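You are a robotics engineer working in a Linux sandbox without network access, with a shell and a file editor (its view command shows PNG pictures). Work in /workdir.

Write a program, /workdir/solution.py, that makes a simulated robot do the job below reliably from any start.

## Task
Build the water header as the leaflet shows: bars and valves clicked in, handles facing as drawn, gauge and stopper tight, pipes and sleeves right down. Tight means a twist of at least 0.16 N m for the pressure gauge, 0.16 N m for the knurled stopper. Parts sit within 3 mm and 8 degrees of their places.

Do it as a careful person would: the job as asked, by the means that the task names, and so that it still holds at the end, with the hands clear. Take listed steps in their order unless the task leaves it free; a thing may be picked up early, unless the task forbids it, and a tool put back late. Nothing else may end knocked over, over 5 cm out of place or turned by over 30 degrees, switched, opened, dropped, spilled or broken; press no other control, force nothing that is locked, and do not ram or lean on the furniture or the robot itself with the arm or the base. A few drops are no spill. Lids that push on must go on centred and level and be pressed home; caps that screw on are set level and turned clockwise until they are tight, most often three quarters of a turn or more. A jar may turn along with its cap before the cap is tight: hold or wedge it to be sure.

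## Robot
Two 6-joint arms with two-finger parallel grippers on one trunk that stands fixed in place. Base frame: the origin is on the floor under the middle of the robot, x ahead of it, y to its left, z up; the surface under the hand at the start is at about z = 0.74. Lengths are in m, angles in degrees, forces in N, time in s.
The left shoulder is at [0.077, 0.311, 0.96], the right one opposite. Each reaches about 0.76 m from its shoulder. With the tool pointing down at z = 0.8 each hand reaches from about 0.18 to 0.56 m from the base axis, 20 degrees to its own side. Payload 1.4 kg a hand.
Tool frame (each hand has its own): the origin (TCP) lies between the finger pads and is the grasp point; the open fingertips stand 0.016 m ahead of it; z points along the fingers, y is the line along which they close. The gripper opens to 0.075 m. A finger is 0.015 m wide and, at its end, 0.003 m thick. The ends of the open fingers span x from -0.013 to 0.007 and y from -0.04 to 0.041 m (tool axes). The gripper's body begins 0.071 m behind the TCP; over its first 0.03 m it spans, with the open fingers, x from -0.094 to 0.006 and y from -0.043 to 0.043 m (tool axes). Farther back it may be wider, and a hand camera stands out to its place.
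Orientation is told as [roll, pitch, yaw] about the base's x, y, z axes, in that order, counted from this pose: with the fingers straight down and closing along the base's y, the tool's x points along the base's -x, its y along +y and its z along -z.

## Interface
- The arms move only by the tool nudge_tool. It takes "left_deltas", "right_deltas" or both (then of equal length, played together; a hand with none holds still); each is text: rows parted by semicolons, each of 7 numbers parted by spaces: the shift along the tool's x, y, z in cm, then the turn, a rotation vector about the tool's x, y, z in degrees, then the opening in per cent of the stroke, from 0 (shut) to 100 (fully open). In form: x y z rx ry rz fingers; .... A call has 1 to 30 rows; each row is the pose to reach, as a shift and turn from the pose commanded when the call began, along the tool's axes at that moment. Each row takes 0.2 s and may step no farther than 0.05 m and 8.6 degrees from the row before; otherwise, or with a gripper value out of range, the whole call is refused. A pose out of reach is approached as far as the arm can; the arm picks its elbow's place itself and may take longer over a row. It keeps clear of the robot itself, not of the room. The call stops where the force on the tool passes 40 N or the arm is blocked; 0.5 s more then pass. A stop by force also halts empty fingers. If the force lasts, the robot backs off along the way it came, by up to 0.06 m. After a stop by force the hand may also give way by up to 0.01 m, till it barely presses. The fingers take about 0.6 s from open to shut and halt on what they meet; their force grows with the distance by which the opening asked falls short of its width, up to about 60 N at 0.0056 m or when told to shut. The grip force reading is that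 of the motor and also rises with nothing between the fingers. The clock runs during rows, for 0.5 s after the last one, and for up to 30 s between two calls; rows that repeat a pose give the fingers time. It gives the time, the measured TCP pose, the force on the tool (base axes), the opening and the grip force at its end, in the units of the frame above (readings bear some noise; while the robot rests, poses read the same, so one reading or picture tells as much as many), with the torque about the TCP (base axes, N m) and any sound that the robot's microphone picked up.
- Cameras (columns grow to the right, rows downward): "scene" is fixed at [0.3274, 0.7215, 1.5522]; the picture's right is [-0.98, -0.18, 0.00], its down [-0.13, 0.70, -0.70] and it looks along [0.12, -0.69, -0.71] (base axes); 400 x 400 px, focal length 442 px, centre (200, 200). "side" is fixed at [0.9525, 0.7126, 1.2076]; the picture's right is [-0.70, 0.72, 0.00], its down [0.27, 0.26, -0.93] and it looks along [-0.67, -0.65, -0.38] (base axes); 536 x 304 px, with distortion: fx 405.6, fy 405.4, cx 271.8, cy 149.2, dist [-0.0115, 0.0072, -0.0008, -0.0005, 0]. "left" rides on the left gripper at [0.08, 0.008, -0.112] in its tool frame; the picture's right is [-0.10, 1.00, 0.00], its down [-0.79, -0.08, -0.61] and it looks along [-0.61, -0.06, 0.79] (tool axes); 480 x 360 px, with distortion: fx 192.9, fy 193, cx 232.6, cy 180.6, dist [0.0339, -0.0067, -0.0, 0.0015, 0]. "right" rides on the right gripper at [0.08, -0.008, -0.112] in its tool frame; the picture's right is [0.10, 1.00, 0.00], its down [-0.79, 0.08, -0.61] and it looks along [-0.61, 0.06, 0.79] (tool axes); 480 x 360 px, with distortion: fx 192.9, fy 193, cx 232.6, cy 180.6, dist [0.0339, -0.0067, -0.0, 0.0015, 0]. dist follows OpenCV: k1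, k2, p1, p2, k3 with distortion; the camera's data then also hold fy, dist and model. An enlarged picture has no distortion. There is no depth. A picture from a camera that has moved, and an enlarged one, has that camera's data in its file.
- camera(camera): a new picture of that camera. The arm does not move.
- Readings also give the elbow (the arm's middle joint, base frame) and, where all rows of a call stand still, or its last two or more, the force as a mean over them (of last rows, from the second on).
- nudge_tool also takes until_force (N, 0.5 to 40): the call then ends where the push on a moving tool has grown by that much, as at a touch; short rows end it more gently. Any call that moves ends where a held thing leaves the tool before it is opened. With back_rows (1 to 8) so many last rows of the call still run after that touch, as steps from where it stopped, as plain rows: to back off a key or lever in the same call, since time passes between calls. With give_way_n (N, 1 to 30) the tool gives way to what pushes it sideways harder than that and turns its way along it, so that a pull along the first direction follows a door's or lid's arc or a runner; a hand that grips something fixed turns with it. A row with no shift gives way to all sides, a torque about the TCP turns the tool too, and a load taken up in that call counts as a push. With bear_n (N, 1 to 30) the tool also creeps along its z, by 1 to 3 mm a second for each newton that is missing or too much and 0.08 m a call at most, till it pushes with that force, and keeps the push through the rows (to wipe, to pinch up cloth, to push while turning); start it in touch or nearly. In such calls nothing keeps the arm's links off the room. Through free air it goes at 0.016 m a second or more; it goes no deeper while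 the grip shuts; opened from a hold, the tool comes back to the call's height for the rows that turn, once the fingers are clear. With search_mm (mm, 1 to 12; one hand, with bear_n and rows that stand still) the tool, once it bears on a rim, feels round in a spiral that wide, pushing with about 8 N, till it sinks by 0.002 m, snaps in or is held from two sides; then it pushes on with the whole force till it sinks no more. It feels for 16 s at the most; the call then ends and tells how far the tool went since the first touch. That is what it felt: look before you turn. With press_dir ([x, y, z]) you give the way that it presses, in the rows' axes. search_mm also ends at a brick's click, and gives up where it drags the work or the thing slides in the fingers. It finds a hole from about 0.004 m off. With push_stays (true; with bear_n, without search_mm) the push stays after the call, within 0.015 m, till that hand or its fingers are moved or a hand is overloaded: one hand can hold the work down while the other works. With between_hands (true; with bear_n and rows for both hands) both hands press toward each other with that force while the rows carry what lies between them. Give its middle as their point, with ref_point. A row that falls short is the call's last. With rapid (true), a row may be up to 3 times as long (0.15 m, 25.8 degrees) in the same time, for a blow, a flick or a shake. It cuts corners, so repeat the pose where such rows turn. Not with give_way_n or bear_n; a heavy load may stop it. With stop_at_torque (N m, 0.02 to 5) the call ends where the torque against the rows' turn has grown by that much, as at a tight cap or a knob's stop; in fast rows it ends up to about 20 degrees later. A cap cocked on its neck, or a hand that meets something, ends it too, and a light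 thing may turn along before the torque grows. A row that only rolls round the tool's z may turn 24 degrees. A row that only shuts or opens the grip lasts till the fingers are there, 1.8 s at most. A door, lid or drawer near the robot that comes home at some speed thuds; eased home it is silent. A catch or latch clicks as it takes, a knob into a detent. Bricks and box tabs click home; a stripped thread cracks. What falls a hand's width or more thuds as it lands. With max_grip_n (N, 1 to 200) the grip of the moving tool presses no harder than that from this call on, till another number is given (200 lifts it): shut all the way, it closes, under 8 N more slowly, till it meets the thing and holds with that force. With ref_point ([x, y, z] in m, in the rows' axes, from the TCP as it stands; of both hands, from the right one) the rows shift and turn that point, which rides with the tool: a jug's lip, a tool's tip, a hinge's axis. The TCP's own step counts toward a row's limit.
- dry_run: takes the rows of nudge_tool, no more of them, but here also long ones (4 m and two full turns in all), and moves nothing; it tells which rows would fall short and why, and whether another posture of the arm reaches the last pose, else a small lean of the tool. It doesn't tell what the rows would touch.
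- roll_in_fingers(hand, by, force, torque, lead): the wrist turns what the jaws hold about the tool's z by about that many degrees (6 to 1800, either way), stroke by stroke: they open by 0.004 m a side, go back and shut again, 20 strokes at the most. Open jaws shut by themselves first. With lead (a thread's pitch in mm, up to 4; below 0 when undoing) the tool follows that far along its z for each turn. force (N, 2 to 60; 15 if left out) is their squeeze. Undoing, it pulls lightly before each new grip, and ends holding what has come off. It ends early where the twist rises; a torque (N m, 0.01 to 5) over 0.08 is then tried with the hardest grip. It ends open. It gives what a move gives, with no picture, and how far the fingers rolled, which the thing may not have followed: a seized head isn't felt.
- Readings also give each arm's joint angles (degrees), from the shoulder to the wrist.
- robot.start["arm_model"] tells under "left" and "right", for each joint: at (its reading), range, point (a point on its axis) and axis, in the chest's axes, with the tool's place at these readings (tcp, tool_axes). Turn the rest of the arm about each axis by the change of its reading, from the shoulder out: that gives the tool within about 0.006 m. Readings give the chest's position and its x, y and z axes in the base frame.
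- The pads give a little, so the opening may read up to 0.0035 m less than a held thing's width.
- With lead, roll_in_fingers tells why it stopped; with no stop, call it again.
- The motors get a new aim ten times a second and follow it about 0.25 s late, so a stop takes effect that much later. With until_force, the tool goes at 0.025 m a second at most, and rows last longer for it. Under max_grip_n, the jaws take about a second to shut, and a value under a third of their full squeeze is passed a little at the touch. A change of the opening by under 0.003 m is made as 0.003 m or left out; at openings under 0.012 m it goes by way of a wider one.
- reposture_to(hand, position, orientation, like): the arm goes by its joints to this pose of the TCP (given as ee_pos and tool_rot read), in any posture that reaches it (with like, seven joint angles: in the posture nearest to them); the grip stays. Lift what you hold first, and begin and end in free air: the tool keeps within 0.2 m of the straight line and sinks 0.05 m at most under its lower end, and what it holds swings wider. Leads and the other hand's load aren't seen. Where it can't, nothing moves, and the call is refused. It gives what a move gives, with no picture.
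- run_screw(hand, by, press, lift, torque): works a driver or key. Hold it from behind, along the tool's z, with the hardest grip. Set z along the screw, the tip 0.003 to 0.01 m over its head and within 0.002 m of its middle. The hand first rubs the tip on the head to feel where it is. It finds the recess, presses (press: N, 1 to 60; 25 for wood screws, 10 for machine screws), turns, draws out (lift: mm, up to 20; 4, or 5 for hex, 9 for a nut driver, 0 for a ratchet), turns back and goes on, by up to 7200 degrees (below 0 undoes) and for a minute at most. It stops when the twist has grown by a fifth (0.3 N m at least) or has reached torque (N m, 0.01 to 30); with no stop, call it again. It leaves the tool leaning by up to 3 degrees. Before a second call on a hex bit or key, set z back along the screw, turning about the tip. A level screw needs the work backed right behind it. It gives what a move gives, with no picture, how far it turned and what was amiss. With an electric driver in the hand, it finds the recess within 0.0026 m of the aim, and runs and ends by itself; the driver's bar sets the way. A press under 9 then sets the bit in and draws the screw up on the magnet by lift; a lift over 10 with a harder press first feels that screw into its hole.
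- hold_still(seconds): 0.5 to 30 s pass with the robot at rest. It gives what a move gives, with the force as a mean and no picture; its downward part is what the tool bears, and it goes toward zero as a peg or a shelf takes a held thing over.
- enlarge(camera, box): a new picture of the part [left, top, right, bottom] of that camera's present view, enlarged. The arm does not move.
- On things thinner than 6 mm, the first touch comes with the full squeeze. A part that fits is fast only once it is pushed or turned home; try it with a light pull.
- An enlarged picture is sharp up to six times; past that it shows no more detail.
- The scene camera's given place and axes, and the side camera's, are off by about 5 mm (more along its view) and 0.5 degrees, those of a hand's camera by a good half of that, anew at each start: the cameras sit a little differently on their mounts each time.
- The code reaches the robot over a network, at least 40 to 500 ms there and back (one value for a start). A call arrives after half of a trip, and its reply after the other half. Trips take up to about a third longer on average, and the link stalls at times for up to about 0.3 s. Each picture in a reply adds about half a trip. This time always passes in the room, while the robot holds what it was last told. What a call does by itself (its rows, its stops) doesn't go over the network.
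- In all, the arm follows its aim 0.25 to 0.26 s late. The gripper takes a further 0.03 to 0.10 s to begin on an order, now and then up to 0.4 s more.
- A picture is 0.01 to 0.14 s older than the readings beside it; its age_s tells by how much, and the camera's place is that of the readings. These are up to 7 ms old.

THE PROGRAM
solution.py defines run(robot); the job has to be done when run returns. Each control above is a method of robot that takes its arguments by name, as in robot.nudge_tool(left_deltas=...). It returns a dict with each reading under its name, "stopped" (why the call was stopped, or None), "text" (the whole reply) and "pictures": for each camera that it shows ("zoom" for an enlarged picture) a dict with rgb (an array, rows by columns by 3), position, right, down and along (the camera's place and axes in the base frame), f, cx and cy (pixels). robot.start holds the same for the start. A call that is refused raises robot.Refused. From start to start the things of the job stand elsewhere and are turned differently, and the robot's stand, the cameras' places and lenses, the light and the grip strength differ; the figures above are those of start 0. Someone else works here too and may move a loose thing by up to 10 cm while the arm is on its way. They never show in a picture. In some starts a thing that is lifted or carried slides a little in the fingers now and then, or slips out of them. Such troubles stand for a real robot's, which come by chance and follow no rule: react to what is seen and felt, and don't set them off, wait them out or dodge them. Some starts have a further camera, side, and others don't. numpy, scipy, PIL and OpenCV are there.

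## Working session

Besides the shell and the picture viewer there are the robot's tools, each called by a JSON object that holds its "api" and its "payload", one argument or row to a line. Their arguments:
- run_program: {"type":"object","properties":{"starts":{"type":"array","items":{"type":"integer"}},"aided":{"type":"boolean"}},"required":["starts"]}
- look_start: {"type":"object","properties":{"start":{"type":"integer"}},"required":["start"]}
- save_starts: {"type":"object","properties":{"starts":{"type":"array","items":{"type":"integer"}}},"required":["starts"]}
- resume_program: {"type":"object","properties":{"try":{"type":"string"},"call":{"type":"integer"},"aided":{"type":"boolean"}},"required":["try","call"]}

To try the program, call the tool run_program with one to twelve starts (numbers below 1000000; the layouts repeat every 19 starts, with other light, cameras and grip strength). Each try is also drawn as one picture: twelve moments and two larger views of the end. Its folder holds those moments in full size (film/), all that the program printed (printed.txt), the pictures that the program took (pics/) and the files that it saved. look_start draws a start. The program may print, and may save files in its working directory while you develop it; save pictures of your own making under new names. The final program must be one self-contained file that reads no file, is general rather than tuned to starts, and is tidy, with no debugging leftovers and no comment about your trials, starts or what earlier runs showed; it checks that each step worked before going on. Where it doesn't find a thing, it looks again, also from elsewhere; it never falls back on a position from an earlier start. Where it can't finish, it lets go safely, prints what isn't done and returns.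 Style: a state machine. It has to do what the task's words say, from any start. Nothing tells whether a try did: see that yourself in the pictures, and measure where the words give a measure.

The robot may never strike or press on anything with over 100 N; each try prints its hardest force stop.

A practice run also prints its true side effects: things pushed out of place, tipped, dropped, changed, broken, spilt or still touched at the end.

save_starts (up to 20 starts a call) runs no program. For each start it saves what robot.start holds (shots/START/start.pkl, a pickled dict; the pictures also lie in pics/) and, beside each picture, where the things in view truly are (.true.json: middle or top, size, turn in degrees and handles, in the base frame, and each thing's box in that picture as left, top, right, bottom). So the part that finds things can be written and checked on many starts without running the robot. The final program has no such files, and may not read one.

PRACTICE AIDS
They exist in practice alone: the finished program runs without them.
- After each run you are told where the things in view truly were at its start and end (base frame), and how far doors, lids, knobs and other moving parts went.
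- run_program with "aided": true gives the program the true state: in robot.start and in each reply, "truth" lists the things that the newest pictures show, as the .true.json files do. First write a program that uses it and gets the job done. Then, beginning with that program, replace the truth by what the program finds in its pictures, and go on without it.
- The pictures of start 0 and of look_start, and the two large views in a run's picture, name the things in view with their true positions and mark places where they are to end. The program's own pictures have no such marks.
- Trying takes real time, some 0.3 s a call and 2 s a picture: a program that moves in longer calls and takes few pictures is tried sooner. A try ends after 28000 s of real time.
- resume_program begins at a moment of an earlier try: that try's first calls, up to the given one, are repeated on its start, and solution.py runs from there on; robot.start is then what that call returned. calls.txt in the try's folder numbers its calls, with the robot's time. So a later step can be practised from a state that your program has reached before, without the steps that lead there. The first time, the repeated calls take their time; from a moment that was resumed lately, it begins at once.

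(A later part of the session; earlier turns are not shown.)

```bash
cd /workdir; cat src/40_plan.py src/45_cell.py
```

```text
# ---------------------------------------------------------------- ways

def clearances(arm, frames, opening, scene, load=None, margin=0.0):
    """For each tool frame, the least room between the arm and the scene (30 mm at most); bulky parts keep a margin."""
    out = [np.zeros(0)]
    for start in range(0, len(frames), 200):
        points, radii = arm.probes(frames[start:start + 200], opening, load)
        wide = radii > 10 * MM
        out.append(np.minimum((scene.distance(points[:, wide], 0.075 + margin) - radii[wide]).min(1) - margin,
                              (scene.distance(points[:, ~wide], 0.034) - radii[~wide]).min(1)))
    return np.minimum(np.concatenate(out), 0.03)


class Router:
    """Finds a path of joint readings that keeps an arm and its load clear of a scene."""

    ROOM = 22 * MM

    def __init__(self, arm, scene):
        self.arm, self.scene, self.load = arm, scene, arm.load()
        self.opening = max(arm.width, arm.opening)

    def room(self, path):
        return clearances(self.arm, self.arm.model.frame(path), self.opening, self.scene, self.load)

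    def raised(self, q, height, way=Z):
        """The farthest of a few poses straight above q, or along another way, that is within reach."""
        frames = shifted(self.arm.model.frame(q), np.outer([1, 0.7, 0.4], height * way))
        return next((p for p in self.arm.model.joints(frames) if slack(p) > 2 * DEG), q)

    def leg(self, a, b):
        frames = tool_frame(self.arm.hand, np.linspace(a, b, 9))
        steps = difference(frames[1:], frames[:-1])
        length = np.maximum(norm(steps[:, :3]), 0.3 * norm(steps[:, 3:])).sum()
        return np.linspace(a, b, int(length / 0.011) + 2)[1:]

    def candidates(self, start, goal):
        yield []
        for first, second in ((0.04, 0.04), (0.09, 0.04), (0.04, 0.09), (0.1, 0.1), (0.17, 0.17)):
            yield [self.raised(start, first), self.raised(goal, second)]
        for i in range(120):
            ends = [self.raised(q, RNG.uniform(0.02, 0.12), blend(pose(Z), pose(-frame[:3, 2]), RNG.random())[:3, 3])
                    for q, frame in ((start, self.arm.frame), (goal, self.arm.model.frame(goal)))]
            middle = np.mean(ends, 0) - np.array([0, 15, 0, 0, 0, 0]) * DEG + RNG.normal(size=6) * (8 + i % 60 / 2) * DEG
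            if slack(middle) > 3 * DEG and middle[1] > -20 * DEG and self.arm.model.frame(middle)[2, 3] < 1.25:
                yield [ends[0], middle, ends[1]]

    def route(self, start, goal):
        ends = self.room(np.array([start, goal]))
        best, least = None, 12 * MM
        for stops in self.candidates(start, goal):
            stops = [start] + stops + [goal]
            path = np.vstack([self.leg(a, b) for a, b in zip(stops, stops[1:])])
            index = np.arange(len(path))
            needed = np.minimum(self.ROOM, np.minimum(ends[0] + 2 * MM * index, ends[1] + 2 * MM * index[::-1]) - MM)
            room = self.room(path)
            lack = (needed - room).max()
            if lack < least and (room > np.minimum(needed, 8 * MM) - 2 * MM).all():
                best, least = self.thinned(path, room), lack
            if least <= 0:
                break
        return best

    @staticmethod
    def thinned(path, room):
        """Fewer, longer rows where there is room; short ones near things and at the end."""
        chosen = [len(path) - 1]
        while chosen[-1] > 0:
            near = room[max(chosen[-1] - 6, 0):chosen[-1] + 4].min()
            chosen.append(max(chosen[-1] - int(np.clip(near / (7 * MM), 1, min(4, len(chosen)))), 0))
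        return path[chosen[::-1]]


# ---------------------------------------------------------------- moving and looking

class Setback(Exception):
    """A step went wrong in a way that a new attempt may mend."""


class Cell:
    """The robot's two arms, and what is known of the things round them."""

    def __init__(self, robot):
        self.robot = robot
        self.arms = [Arm(hand, robot.start) for hand in HANDS]
        self.bench = Body("bench", BENCH_TOP, pose(BENCH_Z * Z))
        self.things = [self.bench, Body("trunk", TRUNK, pose())]
        self.stopped, self.text, self.clicks = None, "", 0

    @property
    def bodies(self):
        return self.things + [body for arm in self.arms for body in arm.bodies]

    def other(self, arm):
        return self.arms[arm is self.arms[0]]

    def obstacles(self, arm, without=(), with_other=True):
        bodies = [b for b in self.things if b is not arm.held and b not in without]
        return Scene(bodies + (self.other(arm).bodies if with_other else []))

    # ---- moving

    def call(self, control, **arguments):
        reply = getattr(self.robot, control)(**arguments)
        for arm in self.arms:
            arm.read(reply)
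        self.stopped, self.text = reply["stopped"], reply["text"]
        heard = " ".join(line for line in self.text.splitlines() if line.startswith("heard"))
        self.clicks += heard.count("snap") - heard.count("pop")

    def command(self, arm, poses, **options):
        """Plays commanded poses. After a stop the arms' aims aren't known."""
        if arm.astray:
            self.regain_aim(arm)
        poses = arm.paced(poses)
        for start in range(0, len(poses), 30):
            part = poses[start:start + 30]
            self.call("nudge_tool", **{arm.hand + "_deltas": arm.rows(part)}, **options)
            arm.sent = part[-1]
            if self.stopped or "out of reach" in self.text:
                self.stopped = self.stopped or "out of reach"
                for each in self.arms:
                    each.sent, each.astray = each.reading, True
                return

    def strive(self, arm, aims, **options):
        """Plays aims for the joints."""
        self.command(arm, tool_frame(arm.hand, np.clip(aims, LOWEST, HIGHEST)), **options)

    def follow(self, arm, path, free=True, **options):
        """Moves along a path of joint readings; free tells that nothing is touched at its end."""
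        aims, start = arm.aims(path), arm.q
        self.strive(arm, np.vstack([aims, aims[-1]]), **options)
        if free and not self.stopped:
            arm.learn_lag(aims[-1], start if len(path) < 4 else path[-4])

    def glide(self, arm, *frames, step=12 * MM, **options):
        """Moves the true hand in straight lines through frames, as far as they are within its reach."""
        path, last = [], arm.frame
        for frame in frames:
            gap = difference(frame, last)
            count = int(max(norm(gap[:3]), 0.2 * norm(gap[3:])) / step) + 1
            path.extend(blend(last, frame, np.arange(1, count + 1) / count))
            last = frame
        path = arm.model.joints(np.array(path))
        reach = np.argmin(np.r_[slack(path) > min(slack(arm.q), 0) - DEG, False])
        if reach:
            self.follow(arm, path[:reach], **options)

    def tap(self, arm, step):
        """Moves sticking joints by small steps: a short pulse breaks each one loose."""
        def pulse(angles):
            return TAP_GAIN * (np.maximum(angles, 0) / DEG) ** 0.75 * DEG

        way, start, rest = np.sign(step), arm.q, arm.rest()
        cells = (step > 0).astype(int), np.arange(6)
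        peak = rest + way * (arm.sticking[cells] + pulse(abs(step)))
        rows = [peak, rest + step]
        if step[0]:
            peak[0] = rest[0] + step[0] + way[0] * arm.sticking[cells][0]
            rows[1:1] = [np.r_[peak[0], rows[1][1:]]] * 2
        self.strive(arm, np.array(rows))
        gone = way * (arm.q - start)
        lack = 0.4 * (pulse(abs(step)) - pulse(gone)) + 0.05 * DEG * (gone < 0.3 * abs(step))
        arm.sticking[cells] += abs(way) * np.clip(lack, -0.25 * DEG, 0.25 * DEG)
        arm.sticking = np.clip(arm.sticking, 0.4 * STICKING, 1.5 * STICKING + 0.5 * DEG)
        slip = (arm.q - start) * (1 - abs(way)) * [0, 1, 1, 1, 0.5, 0.5]
        arm.lag -= np.clip(slip, -0.3 * DEG, 0.3 * DEG) * (abs(slip) > 0.15 * DEG)
        arm.lag = np.clip(arm.lag, np.outer([-1.8, 0.2], DRAG), np.outer([-0.2, 1.8], DRAG))

    def steer(self, arm, spot, target, weights, tolerance, sinking=False, taps=4):
        """Taps until a frame that rides on the tool is at a target, or will land on it; tells if it was so already."""
        slants = tolerance / weights[3:]
        for done in range(taps):
            error, slope, drop = arm.miss(spot, target, sinking)
            error[3:] -= np.clip(error[3:], -slants, slants)
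            if norm(error[:3]) > 18 * MM:
                break
            if sinking and not 0.45 * DEG < drop < 2.7 * DEG:
                self.swing(arm, drop - 1.2 * DEG)
            elif norm(error * weights) > tolerance * (0.8 if done else 1):
                self.tap(arm, arm.correction(error * weights, slope * weights, (0, 3, 4, 5) + (() if sinking else (1,))))
            else:
                return not done
        return False

    def swing(self, arm, angle):
        """Lowers or raises the hand by the shoulder alone, which leaves the other joints stuck where they are."""
        step = np.sign(angle) * np.eye(6)[1]
        if abs(angle) < 1.6 * DEG:
            self.tap(arm, abs(angle) * step)
        else:
            aim = arm.rest() + step * max(abs(angle) + DRAG[1], arm.sticking[int(angle > 0), 1] + 0.9 * DEG)
            self.strive(arm, np.array([aim, aim]))

    def shove(self, arm, frame, force, runway=None):
        """Aims the joints so far beyond a frame of the hand that its load is pushed down with a force for a moment.

        A little force aside is added where the soft wrist would else be bent too far.
        Along a runway, on which the load could slide, the aim stays a little behind.
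        """
        q = arm.model.joints(frame)
        levers = arm.levers(q, inverse(arm.grasp)[:3, 3])
        forces = np.vstack([share * circle(24) - Z for share in np.arange(0, 0.45, 0.05)])
        strains = force * forces @ levers.T / STIFFNESS
        if runway is not None:
            along = levers @ runway
            strains -= np.outer(strains @ along + 2 * MM, along / STIFFNESS / (along ** 2 / STIFFNESS).sum())
        strain = strains[(np.maximum(abs(strains[:, 3:]).max(1), 7 * DEG) + DEG * norm(forces[:, :2])).argmin()]
        rest = q + arm.lag.mean(0)
        peak = rest + strain + DRAG * np.clip(strain / (2 * DEG), -1, 1)
        self.strive(arm, np.array([(rest + peak) / 2, peak, peak, peak, rest]))

    def relax(self, arm):
        self.strive(arm, np.array([arm.rest()] * 2))

    def grip(self, arm, opening, force=200):
        arm.opening = opening
        self.command(arm, [arm.sent], max_grip_n=force)

    def regain_aim(self, arm):
        """Gives the arm an absolute aim where it stands."""
        aim, arm.astray = tool_frame(arm.hand, np.clip(arm.rest(), LOWEST, HIGHEST)), False
        euler = Rotation.from_matrix(aim[:3, :3] @ DOWN).as_euler("xyz", degrees=True)
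        with suppress(self.robot.Refused):
            self.call("reposture_to", hand=arm.hand, position=aim[:3, 3].tolist(), orientation=euler.tolist(),
                      like=arm.angles.tolist())
            arm.sent = aim

    def travel(self, arm, frame):
        """Moves the hand to a frame by a way that keeps clear of everything; the hold on a load is checked later."""
        goal = arm.model.joints(frame)
        for _ in range(2):
            path = Router(arm, self.obstacles(arm)).route(arm.q, goal) if slack(goal) > -DEG else None
            if path is None:
                raise Setback("no free way for the %s arm" % arm.hand)
            self.follow(arm, path)
            if "left the tool" not in self.text and self.stopped != "out of reach":
                break
        if self.stopped:
            raise Setback("the %s arm was stopped on its way" % arm.hand)

    def park(self, arm):
        side = np.sign(SHOULDER[arm.hand][1])
        frame = leaning(np.array([0.27, side * 0.44, 1.0]), side * 25 * DEG, 0.0)
        if norm(difference(frame, arm.frame)[:3]) > 0.04:
            self.travel(arm, frame)
            arm.astray = True

    def park_both(self):
        """Parks both arms; if the first is hemmed in, the second makes way."""
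        with suppress(Setback):
            self.park(self.arms[0])
        for arm in reversed(self.arms):
            self.park(arm)

    # ---- looking

    def viewpoints(self, arm, point, through, eyes, span, ghosts):
        """Frames of the hand whose camera sees a point from another side than some eyes, through nothing but some bodies."""
        count, scene, others = 5000, self.obstacles(arm), Scene(self.other(arm).bodies + list(ghosts))
        frames = leaning(0 * Z, RNG.uniform(-np.pi, np.pi, count), RNG.uniform(0, 88, count) * DEG)
        frames = frames @ pose(axes=turn(np.outer(RNG.normal(size=count) * 35 * DEG, Z)))
        rays = unit(np.c_[RNG.uniform(-0.35, -0.15, count), RNG.uniform(-0.3, 0.3, count), np.ones(count)])
        rays, ranges = (frames[:, :3, :3] @ rays[..., None])[..., 0], RNG.uniform(*span, count)
        frames = shifted(frames, point - rays * ranges[:, None] - carry(frames, arm.camera[:3, 3]))
        q = arm.model.joints(frames)
        costs = ranges / 0.15 + 0.3 * abs(q[:, 4:]).sum(1) + 5 * np.clip(rays[:, 2] + 0.38, 0, 1)
        for eye in eyes:
            costs += 3 / len(eyes) * (1 - abs(np.cross(rays, unit((point - eye) * [1, 1, 0]))[:, 2]))
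        order, screens = np.argsort(costs), Scene(self.obstacles(arm, through).bodies + list(ghosts))
        for some in np.array_split(order[slack(q[order]) > 8 * DEG], 6):
            some = some[clearances(arm, frames[some], STROKE, others, margin=0.03) > 0.029]
            for i in some[clearances(arm, frames[some], STROKE, scene) > 0.025]:
                eye = point - rays[i] * ranges[i]
                depths = screens.cast(eye, unit(point + 6 * MM * np.vstack([np.eye(3), -np.eye(3)]) - eye))[0]
                if (depths > ranges[i] - 0.02).sum() > 4:
                    yield frames[i]

    def picture(self, arm, box):
        if box is None:
            return self.robot.camera(camera=arm.hand)["pictures"][arm.hand]
        return self.robot.enlarge(camera=arm.hand, box=box)["pictures"]["zoom"]

    def snap(self, arm, box=None):
        picture = self.picture(arm, box)
        if arm.has_crept(picture):
            self.call("hold_still", seconds=0.5)
            picture = self.picture(arm, box)
        view = View(picture, arm.palm)
        if box is None:
            arm.lens = view
        view.arm, view.width, view.q = arm, arm.width, arm.q
        self.recall(view)
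        bodies = arm.bodies[:3] + ([arm.held] if arm.held else []) + self.other(arm).bodies
        view.hidden = view.mask([points for body in bodies for points in body.corners()], int(view.f / 45))
        return view

    @staticmethod
    def recall(view):
        """Thinks of an arm as standing where it stood for a view."""
        arm = view.arm
        arm.width = view.width
        arm.take(view.q)
        view.frame = arm.frame @ arm.camera
        view.adapt(arm.tint)

    def memory(self):
        """All that is known at present, for remember()."""
        return [(thing, dict(vars(thing))) for thing in self.bodies + self.arms + [arm.model for arm in self.arms]]

    @staticmethod
    def remember(memory):
        for thing, known in memory:
            vars(thing).update(known)

    def fit(self, views, searches=1, looseness=0.3):
        """Fits the hands and the things to views; if one of these suits poorly, the hands are sought farther afield."""
        before = self.memory()
        first = self.fit_once(views, searches, looseness).weakest
        if first < 0.45:
            after = self.memory()
            self.remember(before)
            if self.fit_once(views, 3, 3.0).weakest < max(first + 0.1, 0.42):
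                self.remember(after)
        self.aim_views(views)

    @staticmethod
    def aim_views(views):
        for view in views:
            view.frame = view.arm.frame @ view.arm.camera

    def fit_once(self, views, searches, looseness):
        before = [(arm.palm.middle, arm.frame) for arm in self.arms]
        for arm in self.arms:
            arm.model.loosen(looseness)
            arm.palm.cov = arm.model.doubt(arm.q)
        self.aim_views(views)
        fit = Fit(views, self.bodies, self.things).run(searches).commit()
        for arm, (middle, frame) in zip(self.arms, before):
            if arm.palm in fit.slots:
                if arm.held:
                    arm.hold(arm.held)
                arm.model.learn(arm.q, np.r_[arm.palm.middle - middle, difference(arm.frame, frame)[3:]], arm.palm.cov)
                arm.arrange(arm.model.frame(arm.q))
        return fit

    def zoom(self, arm, points):
        """An enlarged picture of some points, or a plain one if they aren't in view."""
        lens = copy(arm.lens)
        lens.frame = arm.frame @ arm.camera
        return self.snap(arm, lens.box_round(points))

    def look(self, arm, searches=1):
        view = self.snap(arm)
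        self.fit([view], searches)
        return view

    @staticmethod
    def fit_mount(hand, views):
        """Fits the camera's place on a hand to views of its fingers; gives how well they suit, and that place."""
        mount, supports = Body("camera", CAMERA_BOX, CAMERA[hand] @ pose(-CAMERA_BOX.middle), doubt(4, 5, 0.25, 0.25)), []
        for i, view in enumerate(2 * views):
            fingers = [Body("finger", FINGERS[side], pose(side * view.width / 2 * Y)) for side in (-1, 1)]
            view.mount, view.frame = mount, mount.frame @ pose(CAMERA_BOX.middle)
            Fit([view], fingers + [Body("palm", PALM, pose())]).run(0 if i else 3).commit()
            mount.cov = mount.cov * 1.5
            supports += [finger.support for finger in fingers]
        return np.mean(supports), view.frame

    def calibrate_camera(self, arm, views):
        """Finds where the camera sits on the hand, from views of the fingers at two openings."""
        fits = [self.fit_mount(arm.hand, order) for order in 2 * (views, views[::-1])]
        support, arm.camera = max(fits, key=lambda fit: fit[0])
        if support < 0.4:
            raise Setback("the %s camera doesn't show the fingers" % arm.hand)
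```

```bash
cd /workdir; cat src/70_job.py; ./Q 049 | sed 's/ w0 v0\]/]/g; s/ w[0-9] v1 P[0-9]*\]/]/g; s/ w[0-9] v1\]/]/g' | awk '/start68/,/start69/' | cut -c1-300 | head -60
```

```text
# ---------------------------------------------------------------- the job

State = Enum("State", "CALIBRATE SURVEY CHOOSE INSPECT PICK FETCH SET_DOWN ENTER FASTEN CHECK RECOVER REVIEW FINISH DONE")

# Poses of the left hand (x, y, z, azimuth, tilt) from which its camera sees all of its side; the right hand mirrors them.
SURVEY = np.array([(0.40, 0.10, 1.00, -15, 10), (0.27, 0.13, 1.00, -25, 2), (0.52, 0.12, 0.98, -20, 25),
                   (0.42, 0.30, 1.00, 0, 10), (0.40, 0.42, 0.97, -60, 25), (0.27, 0.36, 1.00, 0, 2),
                   (0.42, 0.17, 0.97, 50, 25), (0.43, 0.44, 1.00, 8, 10), (0.54, 0.36, 0.98, 5, 25)])


class Job(Hands):
    """The state machine: each state is a method that gives the next state."""

    MOST_SETBACKS, MOST_FAILURES, HEMMED_IN = 30, 10, 6.0

    def __init__(self, robot):
        super().__init__(robot)
        self.state, self.seats, self.seat, self.move, self.suspect = State.CALIBRATE, [], None, None, None
        self.shunned, self.fetched, self.doubted, self.reviewed = [], [], [], False
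        self.surveys = self.reviews = self.setbacks = 0

    def step(self):
        """Goes through one state; whatever goes wrong in it leads to a recovery."""
        try:
            self.state = getattr(self, "on_" + self.state.name.lower())()
        except Exception as setback:
            print("setback:", setback)
            self.note_failure()
            self.state = State.RECOVER if self.setbacks < self.MOST_SETBACKS else State.FINISH

    def note_failure(self):
        """Counts a failure against the seat, and shuns the pose of the hand at which it came about."""
        self.setbacks += 1
        if self.seat and self.state is not State.RECOVER:
            self.seat.failures += 1
        if self.state in (State.PICK, State.FETCH, State.SET_DOWN, State.ENTER, State.FASTEN):
            frame = self.move.start if self.state is State.PICK else self.move.end
            self.shunned.append((self.move.arm, frame @ self.move.grip))

    @property
    def loose(self):
        seated = [seat.part for seat in self.seats]
        return [body for body in self.things if body.name in KINDS and body not in seated]

    @staticmethod
    def doubtful(part):
        """Whether a small part needs a closer look, as it is lying or showed poorly."""
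        return part.shape.size < 0.05 and not part.inspected and (part.frame[2, 2] < 0.9 or part.quality < 0.2)

    def visit(self, arm, stop):
        """Takes a picture from a pose of the survey, if the hand can get there."""
        x, y, z, azimuth, tilt = stop
        side = np.sign(SHOULDER[arm.hand][1])
        frame = leaning(np.array([x, side * y, z]), side * azimuth * DEG, tilt * DEG)
        if slack(arm.model.joints(frame)) < DEG or clearances(arm, frame[None], arm.opening, self.obstacles(arm))[0] < 0.02:
            return []
        self.travel(arm, frame)
        return [self.snap(arm)]

    def plan(self, seat):
        """The cheapest first move for a seat; None if no part can be brought there."""
        if seat.part:
            return Planner(self, seat.part, self.shunned).regrip(seat)
        parts, moves = [part for part in self.loose if part.name == seat.name], []
        for part in sorted(parts, key=lambda part: (part.frame[2, 2] < 0.9, -part.quality)):
            if not any(move.cost < 5 for move in moves):
                moves += filter(None, [self.first_move(part, seat)])
        best = min(moves, key=lambda move: move.cost + 20 * move.rough, default=None)
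        if best and best.risk < self.HEMMED_IN:
            return best
        return next(filter(None, map(self.make_room, parts)), best)

    def make_room(self, part):
        """A move that takes away the loose part that most hinders the taking of another; None if none is to blame."""
        def risk(without):
            return Planner(self, part, self.shunned, without).start().giving.min()

        skin = carry(part.frame, part.shape.skin(8 * MM))
        gaps = {other: Scene([other]).distance(skin).min() for other in self.loose if other is not part}
        near = sorted((other for other in gaps if gaps[other] < 0.05), key=gaps.get)
        if not near or not risk(near) + 3 < risk([]):
            return None
        moves = (self.first_move(other, None) for other in sorted(near, key=lambda other: risk([other])))
        return next((move for move in moves if move and move.risk < self.HEMMED_IN), None)

    def first_move(self, part, seat):
        """The first move of a part toward a seat, or to a free place; if it is hard to take, it is fetched out once."""
        move = Planner(self, part, self.shunned).move(seat)
        if move and (move.risk < self.HEMMED_IN or any(norm(part.middle - place) < 0.035 for place in self.fetched)):
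            return move
        rough = Fetcher(self, part, self.shunned).move(None)
        return rough if rough and (not move or rough.risk < move.risk - 1.5) else move

    def vacate(self, seat):
        """Forgets the part in a seat, with all that it carried."""
        for other in self.seats:
            if seat in other.chain:
                other.vacate()

    # ---- the states

    def on_calibrate(self):
        """Finds where the cameras sit on the hands, the colour of the light, and the board."""
        firsts = []
        for arm in self.arms:
            views = self.visit(arm, SURVEY[5]) + self.visit(arm, SURVEY[1]) + self.visit(arm, SURVEY[0])
            self.learn_tint(arm, views)
            fingers = []
            for opening in (0.035, STROKE):
                self.grip(arm, opening)
                fingers.append(self.snap(arm, [130, 100, 340, 258]))
            self.calibrate_camera(arm, fingers)
            firsts.append(views[-1])
            self.park(arm)
        self.find_board(firsts)
        self.seats = leaflet(self.board)
        return State.SURVEY

    def on_survey(self):
        """Charts all loose things anew; a part that has gone missing may be in the seat that was tried."""
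        stops = SURVEY + bool(self.surveys) * RNG.uniform(-1, 1, SURVEY.shape) * [0.03, 0.04, 0.02, 15, 2]
        self.surveys, tours = self.surveys + 1, []
        self.park_both()
        for arm in self.arms:
            arm.model.forget(0.15)
            self.grip(arm, STROKE)
            tours.append([view for stop in stops for view in self.visit(arm, stop)])
            self.park(arm)
        views = [view for pair in zip_longest(*tours) for view in pair if view]
        loose = self.loose
        self.things = [body for body in self.things if body not in loose and body.name not in self.furniture]
        self.review(views[:14], 2)
        self.find_furniture(views)
        self.review(views, 2)
        self.find_parts(views + self.views, self.region())
        for seat in self.seats:
            if seat.tried and seat.ready and not seat.part and self.missing([seat.name]):
                seat.part, seat.tried = Body(seat.name, KINDS[seat.name].shape, seat.home, doubt(1, 1, 1, 1)), False
                self.things.append(seat.part)
                self.doubted.append(seat)
        return State.CHOOSE

    def on_choose(self):
        """Chooses the next seat in the leaflet's order, a part for it, and the part's first move."""
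        self.doubted = [seat for seat in self.doubted if seat.part]
        if self.doubted:
            self.seat = self.doubted.pop(0)
            return State.CHECK
        waiting = [seat for seat in self.seats if not seat.done and seat.ready and seat.failures < self.MOST_FAILURES]
        if not waiting:
            return State.FINISH if self.reviewed else State.REVIEW
        waiting = [seat for seat in waiting if seat.stage == waiting[0].stage]
        strays = [part for part in self.loose if part.shape.size < 0.05
                  and within(carry(inverse(self.board.frame), part.middle), BOARD_SPAN)]
        options = chain(((None, self.first_move(part, None)) for part in strays),
                        ((seat, self.plan(seat)) for seat in waiting))
        self.seat, self.move = next((option for option in options if option[1]), (None, None))
        parts = [part for part in self.loose if (part is self.move.part if self.move else part.name == waiting[0].name)]
        self.suspect = next(filter(self.doubtful, parts), None)
        if self.suspect:
            return State.INSPECT
        if self.move:
            return State.PICK
        self.seat = waiting[0]
        self.seat.failures += 2
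        return State.CHECK if self.seat.part else State.SURVEY

    def on_inspect(self):
        self.inspect(self.suspect)
        return State.CHOOSE

    def on_pick(self):
        move, seat = self.move, self.seat
        self.park(self.other(move.arm))
        self.views, self.clicks, self.reviewed = [], 0, False
        self.approach(move)
        self.clasp(move, KINDS[move.part.name].squeeze)
        if seat and seat.part:
            self.post_watcher(move, seat)
            return State.FASTEN
        self.lift(move)
        return State.FETCH if move.rough else State.ENTER if move.stand is None else State.SET_DOWN

    def on_fetch(self):
        if self.seat:
            self.seat.failures += 1
        self.lay_down(self.move)
        self.suspect, self.move = self.move.part, None
        self.fetched.append(self.suspect.middle)
        return State.INSPECT

    def on_set_down(self):
        if self.seat:
            self.seat.failures += self.move.part.name != self.seat.name
        self.set_down(self.move)
        return State.CHOOSE

    def on_enter(self):
        self.enter(self.move, self.seat)
        self.seat.part = self.move.part
        self.seat.part.inspected = True
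        return State.FASTEN

    def on_fasten(self):
        """Makes a part fast; one that had to be drawn off again is entered anew."""
        move, seat = self.move, self.seat
        fasten = {THREAD: self.screw_home, BARB: self.seat_pipe, SLIDE: self.slide_on}.get(seat.fitting, self.press_home)
        fasten(move, seat)
        if seat.part:
            self.release(move)
            return State.CHECK
        seat.failures += 1
        if seat.failures % 3 == 0:
            raise Setback("the %s jams" % seat.name)
        return State.ENTER

    def on_check(self):
        """Sees how a part sits; if something was heard to pop out, the bar under it is pressed again."""
        seat, self.move, clicks, self.clicks = self.seat, None, self.clicks, 0
        seat.fast |= clicks > 0 and bool(seat.fitting.pushes)
        if clicks < 0:
            seat.chain[0].fast = seat.chain[0].done = False
        if not self.examine(seat):
            self.vacate(seat)
            raise Setback("the %s isn't in its seat" % seat.name)
        seat.judge()
        return State.CHOOSE

    def on_recover(self):
        """Empties the hands: a part that is in its seat stays there, any other is put on the bench."""
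        move, seat = self.move, self.seat
        seated = bool(move and seat and seat.part)
        if move and move.arm.held:
            self.command(move.arm, [move.arm.sent] * 3)
            with suppress(Setback):
                self.check_hold(move)
        if move and move.arm.held and not seated:
            with suppress(Setback):
                self.park(self.other(move.arm))
            self.lay_down(Planner(self, move.part, []).retreat(move))
        elif move and (move.arm.held or seated):
            self.release(move)
        self.move = None
        if seated:
            return State.CHECK
        return State.SURVEY if self.seats else State.CALIBRATE

    def on_review(self):
        """Looks the whole header over; seats that seem amiss are then checked, and those given up get a second round."""
        self.reviewed, self.reviews, self.seat = True, self.reviews + 1, None
        for seat in self.seats if self.reviews == 1 else ():
            seat.failures //= 2
        taken = [seat for seat in self.seats if seat.done]
        parts, middle = [seat.part for seat in taken], carry(self.board.frame, 0.09 * Z)
        self.park_both()
        for arm in self.arms:
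            self.post(arm, middle, parts, [self.other(arm).eye], (0.25, 0.36))
        for seat in taken:
            seat.part.loosen(0.4, 0.7, 0.5, 1.5 * (seat.fitting is not CLIP))
            self.allow_play(seat, 0.7)
        self.fit([self.zoom(arm, [middle] + [part.middle for part in parts]) for arm in self.arms], 2)
        self.doubted = [seat for seat in taken if not seat.sound or (seat.part.seen > 0.05 and seat.part.support < 0.3)]
        return State.CHOOSE

    def on_finish(self):
        """Lets go of anything still held where it rests, takes the hands away, and tells what isn't done."""
        for arm in self.arms:
            with suppress(Setback, self.robot.Refused):
                if arm.held:
                    self.glide(arm, shifted(arm.frame, (BENCH_Z - arm.held.middle[2]) * Z), step=5 * MM, until_force=12)
                    self.release(self.move)
                self.park(arm)
        undone = [seat.name for seat in self.seats if not (seat.done and seat.fast)] if self.seats else ["everything"]
        print("not done: " + ", ".join(undone) if undone else "the header is built")
        return State.DONE


def run(robot):
    job = Job(robot)
    while job.state is not State.DONE:
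        job.step()
== 049_start68
24 30s r28 SURVEY
55 74s r64 *** SETBACK no free way for the right arm
55 74s r64 SURVEY
79 109s r92 *** SETBACK no free way for the right arm
79 109s r92 SURVEY
107 148s r125 *** SETBACK no free way for the right arm
107 148s r125 SURVEY HBl>[155] HBr>[180] HBl[207]* CBl>[260]
260 402s r432 *** SETBACK no free way for the right arm
260 402s r432 SURVEY CBl>[308]
319 545s r559 *** SETBACK the cold bar has slid too far in the fingers
326 559s r573 SURVEY
371 638s r633 *** SETBACK no free way for the right arm
371 638s r633 SURVEY
371 638s r634 *** SETBACK no free way for the right arm
371 638s r634 SURVEY CBr>[422]
424 748s r735 *** SETBACK no free way for the right arm
424 748s r735 END done 1 of 19
== 049_start69
```

```bash
cd /workdir; cat debug.py; cat P Q; cat dev.py | head -80; ls runs/049_start68 runs/049_start68/ck; ./P 049_start68 0 120 200 | head -120
```

```text
# ---- development only
import pickle, time, os, traceback
np.set_printoptions(precision=2,suppress=True,linewidth=200)
class DBG: calls=0; t0=time.time(); fits=0; simt=0; pics=True; truth=None; file=None
def log(*a):
    if DBG.file is None: DBG.file=open('log.txt','a')
    print('[%d %.0fs r%.0f]'%(DBG.calls,DBG.simt,time.time()-DBG.t0),*a,file=DBG.file,flush=True)
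def fmt(d): return '%s mm %s deg'%((d[:3]/MM).round(1),(d[3:]/DEG).round(1))
def desc(T):
    z=T[:3,2]; return 'at %s az %.0f tilt %.0f'%((T[:3,3]/MM).round(1),np.arctan2(z[1],z[0])/DEG,np.arccos(np.clip(-z[2],-1,1))/DEG)
class Proxy:
    def __init__(s,r): s.r=r; s.start=r.start; s.Refused=r.Refused; DBG.truth=r.start.get('truth'); s.last=r.start
    def __getattr__(s,n):
        f=getattr(s.r,n)
        def g(**k):
            DBG.calls+=1
            r=f(**k); DBG.simt=r.get('time_s',DBG.simt)
            if 'truth' in r: DBG.truth=r['truth']
            if n not in('camera','enlarge'):
                s.last=r; h=k.get('hand') or ('left' if 'left_deltas' in k else 'right')
                extra=[l for l in r['text'].split('\n') if l and not l.startswith(('left_','right_','chest','time_s','truth','stops so far')) and 'joints allow' not in l]
                o={a:b for a,b in k.items() if 'deltas' not in a and a not in('position','orientation','hand','like')}
                if set(o)-{'max_grip_n'} or (extra and n!='reposture_to') or DBG.verbose: log('   call',n,h,o,'F',r[h+'_ft_force'],'w',r[h+'_gripper_width'],'|',' / '.join(extra)[:500])
            return r
        return g
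DBG.verbose=False
def overlay(view,outline,k=1,text=''):
    im=cv2.resize(np.clip(view.rgb[...,::-1],0,255).astype('u1'),None,fx=k,fy=k,interpolation=cv2.INTER_CUBIC)
    for p,s in zip((outline.pixels+.5)*k-.5,getattr(outline,'share',np.ones(len(outline.points)))):
        cv2.circle(im,(int(p[0]*16),int(p[1]*16)),10,(0,255,0) if s>.4 else (255,0,255),-1,cv2.LINE_AA,4)
    cv2.putText(im,text,(3,12),0,.42,(255,255,0)); return im
_fit=Cell.fit_once
def _dfit(self,views,*a,**k):
    T=[x.frame for x in self.arms]; t=time.time(); f=_fit(self,views,*a,**k); out=[]; retry=a[-1]==3.0
    for i,(view,o) in enumerate(zip(views,f.outlines)):
        if DBG.pics:
            os.makedirs('fit',exist_ok=True); cv2.imwrite('fit/%04d_%d%s.jpg'%(DBG.calls,i,'r'*retry),overlay(view,o,1,''))
        out.append('%.2f/%d'%((o.share*o.length).sum()/(o.length.sum()+1e-9),len(o.points)))
    if DBG.fitlog or retry: log('   refit %.2f>%.2f'%(DBG.weak,f.weakest) if retry else '   fit',*[x.hand[0]+' '+fmt(difference(x.frame,t0))+(' held %.2f'%x.held.support if x.held else '') for x,t0 in zip(self.arms,T) if x.palm in f.slots],'sup',*out,'%.1fs'%(time.time()-t))
    DBG.weak=f.weakest
    return f
Cell.fit_once=_dfit
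def _named():
    out={}
    for n,v in list(globals().items()):
        if isinstance(v,(Shape,type,Fitting)) and not n.startswith('_'): out[n]=v
        elif isinstance(v,dict) and n.isupper(): out.update({(n,k):x for k,x in v.items() if isinstance(x,Shape) and not isinstance(k,Shape)})
        elif isinstance(v,list) and n.isupper(): out.update({(n,k):x for k,x in enumerate(v) if isinstance(x,Shape)})
    out.update({('State',s.name):s for s in State})
    return out
def checkpoint(obj,name):
    ids={id(v):k for k,v in _named().items()}
    class P(pickle.Pickler):
        def reducer_override(s,o):
            if isinstance(o,View): return View.__new__,(View,),{k:v for k,v in o.__dict__.items() if k not in('rgb','blurred','hidden') or (o in obj.views and k!='blurred')}|{'blurred':{}}
            return NotImplemented
        def persistent_id(s,o): return 'robot' if isinstance(o,Proxy) else ids.get(id(o))
    os.makedirs('ck',exist_ok=True)
    P(open('ck/%04d_%s.pkl'%(DBG.calls,name),'wb')).dump((obj,DBG.calls))
def restore(f,robot=None):
    names=_named()
    class U(pickle.Unpickler):
        def persistent_load(s,k): return robot if k=='robot' else names[k]
    obj,DBG.calls=U(open(f,'rb')).load()
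    for s in obj.seats: vars(s).setdefault('retries',0)
    vars(obj).setdefault('reviews',0); vars(obj).setdefault('fetched',[])
    return obj
_strive=Cell.strive
def _dstrive(self,arm,aims,**k):
    q=arm.q; lag=arm.lag.copy(); dr=arm.droop(q); import sys; who=sys._getframe(1).f_code.co_name; _strive(self,arm,aims,**k)
    with open('trace.pkl','ab') as f: pickle.dump(dict(n=DBG.calls,who=who,hand=arm.hand,aims=np.array(aims),q0=q,q1=arm.q,lag=lag,stick=arm.sticking.copy(),droop=dr,F=arm.force,T=arm.torque,stop=self.stopped,held=arm.held and arm.held.name,text=[l for l in self.text.split('\n') if l and not l.startswith(('left_','right_','chest','truth','stops so far'))]),f)
Cell.strive=_dstrive
_tap=Cell.tap
def _dtap(self,arm,step):
    q=arm.q; _tap(self,arm,step)
    if DBG.taps: log('     tap',step/DEG,'got',(arm.q-q)/DEG)
Cell.tap=_dtap
DBG.taps=False; DBG.fitlog=False; DBG.stop=None; DBG.resume=None; DBG.hook=None
def where(b): return '%s(%s t%.0f)'%(b.name,' '.join('%.0f'%x for x in b.middle/MM),angle_between(b.frame[:3,2],Z)/DEG)
def rel(seat,part):
    d=difference(inverse(seat.sunk(0))@part.frame,inverse(seat.sunk(0))@seat.target(part,0))
    return 'xy %.1f %.1f depth %.1f rot %.1f %.1f %.1f'%(d[0]/MM,d[1]/MM,-d[2]/MM,*d[3:]/DEG)
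def wrap_(cls,name,after):
    f=getattr(cls,name)
    def g(self,*a,**k):
        r=f(self,*a,**k); after(self,r,*a,**k); return r
    setattr(cls,name,g)
_track=Hands.track
def _dtrack(self,arms,part,*rest):
    F=part.frame; G=part.holder is not None and [a for a in self.arms if a.held][0].grasp
    try: return _track(self,arms,part,*rest)
    finally:
        a=[a for a in self.arms if a.held is part]
        if len(arms)==1 or not getattr(self,'seat',None): log('  track',part.name,'sup %.2f seen %.0f'%(part.support,part.seen/MM),('in hand '+fmt(difference(inverse(a[0].grasp),inverse(self.move.grip)))) if a else fmt(difference(part.frame,F)))
        else:
            land=''
            if a and self.seat.depth(part)<-.002: e=a[0].miss(inverse(a[0].grasp),self.seat.target(part,0),True)[0]; land='land %.2f %.2f'%(-e[0]/MM,-e[1]/MM)
            log('  watch sup %.2f/%.2f'%(part.support,self.seat.carrier.support),rel(self.seat,part),land)
Hands.track=_dtrack
wrap_(Hands,'has_slid',lambda s,r,a,v:r and log('  SLID',a.held.name,fmt(difference(inverse(a.grasp),inverse(s.move.grip)))))
wrap_(Hands,'lane',lambda s,r,m,f:log('  lane',(r[0]/MM).round(0),'open %.0f'%(r[1]/MM)))
wrap_(Hands,'close_in',lambda s,r,m,f,b:log('  close_in',norm(difference(m.arm.frame,m.part.frame@m.grip)[:3])<.0045,fmt(difference(m.arm.frame,m.part.frame@m.grip))))
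wrap_(Hands,'right_up',lambda s,r,a,seat:log('  right_up',(seat.overhang/MM)[:2]))
wrap_(Job,'on_review',lambda s,r:log('  review',' '.join('%s:%.1f/%.1f/%.2f'%(x.name[-5:],x.depth(x.part)/MM,norm(x.overhang)/MM,x.part.support) for x in s.seats if x.part),'DOUBT',[x.name for x in s.doubted]))
wrap_(Cell,'calibrate_camera',lambda s,r,a,v:log('  mount',a.hand,fmt(difference(inverse(CAMERA[a.hand])@a.camera,pose()))))
wrap_(Cell,'grip',lambda s,r,a,o,*f:o==0 and s.state is State.PICK and log('  clasp width %.1f want %.1f'%(a.width/MM,s.move.width/MM)))
wrap_(Hands,'approach',lambda s,r,m:log('  approach off',fmt(difference(m.arm.frame,m.part.frame@m.grip)),'part moved',fmt(difference(m.part.frame,m.start))))
wrap_(Cell,'shove',lambda s,r,a,f,F,*x:log('  shove',F,'stop',s.stopped))
wrap_(Cell,'swing',lambda s,r,a,x:log('  swing %.1f'%(x/DEG),'F',a.force))
wrap_(Chart,'find_parts',lambda s,r,*a:log('  parts',' '.join(where(b)+'%.0f'%(100*b.quality) for b in s.loose),'MISSING',s.missing()))
wrap_(Hands,'stroke',lambda s,r,m,seat,a,b,q:log('  stroke %.0f deg grip %.0f twist %.2f'%((a-b)/DEG,q,r)))
wrap_(Hands,'examine',lambda s,r,seat:log('  examine',r,seat.name,'sup %.2f seen %.0f'%(seat.part.support,seat.part.seen/MM),rel(seat,seat.part),'filled',seat.filled,'over',(seat.overhang/MM)[:2]))
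_nf=Job.note_failure
def _dnf(self):
    import sys; e=sys.exc_info()[1]; log('*** SETBACK',e if isinstance(e,Setback) else traceback.format_exc()); _nf(self)
Job.note_failure=_dnf
_step=Job.step
def _dstep(self):
    s=self.state
    if s.name in('SURVEY','CHOOSE','ENTER','FASTEN','CHECK','RECOVER','INSPECT','REVIEW','SET_DOWN'): checkpoint(self,s.name)
    if s.name=='PICK':
        m=self.move; log('PICK',where(m.part),m.arm.hand,'cost %.1f w%.0f'%(m.cost,m.width/MM),desc(m.start@m.grip),'->',desc(m.end@m.grip),'rough' if m.rough else 'seat' if m.stand is None else 'bench','risk %.1f'%m.risk)
    elif s.name=='INSPECT': log('INSPECT',where(self.suspect),'q %.2f'%self.suspect.quality)
    else: log(s.name)
    _step(self)
Job.step=_dstep
def run(robot):
    robot=Proxy(robot)
    job=restore(DBG.resume,robot) if DBG.resume else Job(robot)
    try:
        if DBG.hook and DBG.hook(job): return
        while job.state is not State.DONE and not (DBG.stop and DBG.stop(job)): job.step()
        checkpoint(job,'END')
    except Exception: log(traceback.format_exc()); raise
    finally: log('END done',[s.name for s in job.seats if s.done].__len__(),'of 19')
#!/bin/bash
# P run from to [width] : raw log lines
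awk -F'[][ ]' -v a=$2 -v b=$3 '$2>=a && $2<=b' /workdir/runs/$1*/log.txt | grep -v "CHOOSE\|RECOVER\|lane\|ENTER$\|SET_DOWN$\|CHECK$" | sed -E 's/^\[([0-9]+) [0-9]+s r[0-9]+\] +/\1 /; s/ +/ /g; s/\[ /[/g' | cut -c1-${4:-170}
#!/usr/bin/env python
"""Q run : one short token per move, anomalies in full"""
import sys,glob,re
for f in sorted(glob.glob('/workdir/runs/%s*/log.txt'%sys.argv[1])):
    out=['== '+f.split('/')[-2]]; cur=None; t=r=0
    def flush():
        global cur
        if cur: out[-1]+=' %s%s[%d w%d v%d%s]%s'%(cur['name'],cur['how'],cur['n'],cur['w'],cur['v'],' P%s'%cur['P'] if cur['P'] else '',''.join(cur['x']))
        cur=None
    for l in open(f):
        m=re.match(r'\[(\d+) (\d+)s r(\d+)\] (.*)',l)
        if not m: flush(); out.append(l.rstrip()[:160]); continue
        n,t,r,s=int(m[1]),m[2],m[3],m[4].strip(); k=s.split()[0]
        if k=='PICK':
            flush(); p=re.match(r'PICK (.*?)\((.*?)\) (.)\w+ cost (\S+) (w\d+) at .*? az (\S+) tilt (\S+) -> .*? az (\S+) tilt (\S+) (\w+)',s)
            cur=dict(name=''.join(w[0] for w in p[1].split()).upper() if ' ' in p[1] else p[1][:2],how=p[3]+{'seat':'','bench':'>','rough':'~'}[p[10]],n=n,w=0,v=0,P='',x=[])
        elif k in('***','SURVEY','INSPECT','REVIEW','review','FINISH','END'):
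            if k=='INSPECT': flush(); out[-1]+=' I'
            else: flush(); out.append('%d %ss r%s %s'%(n,t,r,s[:260] if k!='review' else s[s.index('DOUBT'):]))
        elif k=='parts':
            miss=s[s.index('MISSING'):]
            if miss!='MISSING []': out[-1]+=' '+miss
        elif cur:
            if k=='watch': cur['w']+=1
            elif k=='swing': cur['v']+=float(s.split()[1])>0
            elif k=='shove': cur['P']=s.split()[1]
            elif k=='SLID': cur['x'].append('S')
            elif k=='close_in' and 'False' in s: cur['x'].append('C')
            elif k=='stroke': cur['k']=cur.get('k',0)+1; cur['P']='k%d:%s'%(cur['k'],s.split()[6])
            elif k=='examine' and not ('examine True' in s and 'filled True' in s): cur['x'].append('(EX '+s[8:100]+')')
            elif k=='call':
                x=s.split('|')[1]
                for key,short in(('snap','*'),('pop','POP'),('thud','THUD'),('crack','CRACK'),('blocked','B'),('out of reach','O'),('passed','F'),('left the tool','L')):
                    if key in x: cur['x'].append(short)
    flush(); print('\n'.join(out))
"""dev helpers: exec(open('/workdir/dev.py').read())"""
import glob, json, pickle, os, time, sys
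for _f in sorted(glob.glob('/workdir/src/*.py')): exec(compile(open(_f).read(),_f,'exec'))
np.set_printoptions(precision=2,suppress=True,linewidth=170)
def load_pic(f):
    c=json.load(open(f[:-4]+'.json')); c['rgb']=cv2.imread(f)[...,::-1]; return c
def draw(view,bodies,k=1,outline=None,text=''):
    im=cv2.resize(np.clip(view.rgb[...,::-1],0,255).astype('u1'),None,fx=k,fy=k,interpolation=cv2.INTER_CUBIC)
    o=outline or Outline(view,Scene(bodies),np.ones(len(bodies),bool))
    sh=getattr(o,'share',np.ones(len(o.points)))
    for p,s in zip((o.pixels+.5)*k-.5,sh):
        cv2.circle(im,(int(p[0]*16),int(p[1]*16)),10,(0,255,0) if s>.4 else (255,0,255),-1,cv2.LINE_AA,4)
    cv2.putText(im,text,(3,12),0,.42,(255,255,0))
    return im
def sheet(ims,cols,out='/workdir/tmp/m.png'):
    h=max(i.shape[0] for i in ims); w=max(i.shape[1] for i in ims); M=np.zeros((-(-len(ims)//cols)*h,cols*w,3),'u1')
    for k,i in enumerate(ims): r,c=divmod(k,cols); M[r*h:r*h+i.shape[0],c*w:c*w+i.shape[1]]=i
    cv2.imwrite(out,M)
def with_pics(start):
    start=dict(start)
    if 'left' not in start.get('pictures',{}):
        start['pictures']={}
        for h in HANDS:
            F=pose(start[h+'_ee_pos'],Rotation.from_euler('xyz',start[h+'_tool_rot'],degrees=True).as_matrix()@DOWN)@CAMERA[h]
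            start['pictures'][h]=dict(position=F[:3,3],right=F[:3,0],down=F[:3,1],along=F[:3,2])
    return start
def load_sv(n):
    start,rec=pickle.load(open('/workdir/data/sv/%d.pkl'%n,'rb'))
    for r in rec: r[2]['rgb']=cv2.imdecode(r[2]['rgb'],1)
    return with_pics(start),rec
class Replay:
    def __init__(s,start): s.start=start; s.pic=None
    def camera(s,camera): return {'pictures':{camera:s.pic}}
def q_of(a,p): return joint_angles(a.hand,camera_frame(p)@inverse(CAMERA[a.hand]))
def replay(n,cls=None):
    start,rec=load_sv(n); c=(cls or Cell)(Replay(start)); V={'fingers':[],'survey':[],'leaflet':[],'leafzoom':[]}; q0=[a.q for a in c.arms]
    for a in c.arms: a.take(a.model.joints(leaning(np.array([.27,SHOULDER[a.hand][1]*1.47,1.0]),SHOULDER[a.hand][1]*1.4,0))); a.parked=a.q
    for tag,h,p,w,_ in rec:
        a=c.arms[h=='right']; c.robot.pic=p; a.width=w; a.take(q_of(a,p)); V[tag].append(c.snap(a)); a.take(a.parked)
    for a in c.arms:
        c.learn_tint(a,[v for v in V['survey'] if v.arm is a]); fs=[v for v in V['fingers'] if v.arm is a]
        for v in fs: v.adapt(a.tint)
        c.calibrate_camera(a,fs)
    for v in V['survey']:
        a=v.arm; a.width=v.width; a.take(v.q); c.recall(v)
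        v.hidden=v.mask([p for b in a.bodies[:3]+c.other(a).bodies for p in b.corners()],int(v.f/45)); a.take(a.parked)
    return c,V
def yawed(x,y,z,a): return pose([x,y,z],turn(Z*a*DEG))
def shape_of(n):
    col=RED if('red' in n or 'hot' in n) else BLUE
    return PIPES[col] if 'pipe' in n else SLEEVE if 'sleeve' in n else BARS[col] if 'bar' in n else VALVES[col]
TRUTH=pickle.load(open('/workdir/data/truth.pkl','rb'))
def crops(views,things,body,k=4,n=6,size=160):
    out=[]
    for v in sorted(views,key=lambda v:-v.still().sight(body))[:n]:
        v=v.still(); p,d=v.project(body.middle); r=1.25*body.shape.size*v.f/d+3; s=size/(2*r)
        M=np.array([[s,0,size/2-s*p[0]],[0,s,size/2-s*p[1]]]); im=cv2.warpAffine(np.clip(v.rgb[...,::-1],0,255).astype('u1'),M,(size,size),flags=cv2.INTER_CUBIC)
        B=things+([] if body in things else [body]); o=Outline(v,Scene(B),np.array([b is body for b in B])); o.measure(np.zeros(len(o.points))); sh=o.match(np.zeros(len(o.points)),1.3*o.step+.15*MM*o.scale)[1]
        for q,x in zip(o.pixels@M[:,:2].T+M[:,2],sh): cv2.circle(im,(int(q[0]*16),int(q[1]*16)),12,(0,255,0) if x>.4 else (255,0,255),-1,cv2.LINE_AA,4)
        out.append(np.ascontiguousarray(im[::-1,::-1]))
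    while len(out)<n: out.append(np.zeros((size,size,3),'u1'))
    cv2.putText(out[0],'%s %.2f'%(body.name,body.support),(2,10),0,.38,(255,255,255))
    return out
def with_debug():
    g=globals(); exec(compile(open('/workdir/debug.py').read(),'debug.py','exec'),g); DBG.pics=False; g['log']=print
def pics_of(run): return sorted(glob.glob('/workdir/runs/%s/pics/*.png'%run),key=lambda f:int(os.path.basename(f).split('_')[0]))
def view_of(c,f):
    p=load_pic(f); p['rgb']=np.ascontiguousarray(p['rgb'])
    a=min(c.arms,key=lambda a:norm(SHOULDER[a.hand]-p['position'])) if 'hand' not in p else c.arms[p['hand']=='right']
    c.robot=Replay({}); c.robot.pic=p; a.take(q_of(a,p)); return c.snap(a)
def tune(make,params,cases,steps=(.8,.4,.2)):
    """cases: list of (views, others, frame, cov); coordinate search on the support"""
    params=dict(params)
    def score(p):
        sh=make(**p); tot=[]
        for V,others,F,cov in cases:
            b=Body('x',sh,F,cov); f=Fit(V,others+[b],[b]).run(0,2 if cov is not None else 0)
            if cov is None: f.observe(f.cov,0); f.settle(0*f.moved,(1.3,))
            tot.append(sum((o.length*o.match(np.zeros(len(o.points)),.8*o.step+.1*MM*o.scale)[1]).sum() for o in f.outlines)/b.seen)
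        return np.mean(tot)
runs/049_start68:
calls.txt
ck
film
film.png
fit
log.txt
pics
printed.txt
solution.py
trace.pkl

runs/049_start68/ck:
0024_SURVEY.pkl
0055_RECOVER.pkl
0055_SURVEY.pkl
0079_RECOVER.pkl
0079_SURVEY.pkl
0107_RECOVER.pkl
0107_SURVEY.pkl
0155_CHOOSE.pkl
0170_SET_DOWN.pkl
0180_CHOOSE.pkl
0196_SET_DOWN.pkl
0207_CHOOSE.pkl
0224_ENTER.pkl
0249_FASTEN.pkl
0258_CHECK.pkl
0260_CHOOSE.pkl
0260_RECOVER.pkl
0260_SURVEY.pkl
0308_CHOOSE.pkl
0319_RECOVER.pkl
0319_SET_DOWN.pkl
0326_SURVEY.pkl
0371_RECOVER.pkl
0371_SURVEY.pkl
0422_CHOOSE.pkl
0424_END.pkl
0 CALIBRATE
11 mount left [-1.1 0.4 -2.8] mm [-0.1 -0.2 0.3] deg
23 mount right [-2.9 -1.2 2.2] mm [-0.6 0. -0.4] deg
24 SURVEY
37 call hold_still right {'seconds': 0.5} F [4.2, -1.3, 2.9] w 0.075 | 
43 call hold_still right {'seconds': 0.5} F [4.1, -1.6, 2.8] w 0.075 | 
47 call hold_still right {'seconds': 0.5} F [4.2, -2.0, 1.5] w 0.075 | 
51 call hold_still right {'seconds': 0.5} F [3.8, -0.9, 0.9] w 0.075 | 
55 *** SETBACK no free way for the right arm
55 SURVEY
68 call hold_still right {'seconds': 0.5} F [1.6, -0.8, -0.2] w 0.075 | 
79 *** SETBACK no free way for the right arm
79 SURVEY
92 call hold_still right {'seconds': 0.5} F [0.8, -0.3, -0.1] w 0.075 | 
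98 call hold_still right {'seconds': 0.5} F [0.7, 0.1, 0.9] w 0.075 | 
102 call hold_still right {'seconds': 0.5} F [-0.5, -0.2, 0.1] w 0.075 | 
107 *** SETBACK no free way for the right arm
107 SURVEY
120 call hold_still right {'seconds': 0.5} F [1.0, -0.3, 0.6] w 0.075 | 
```

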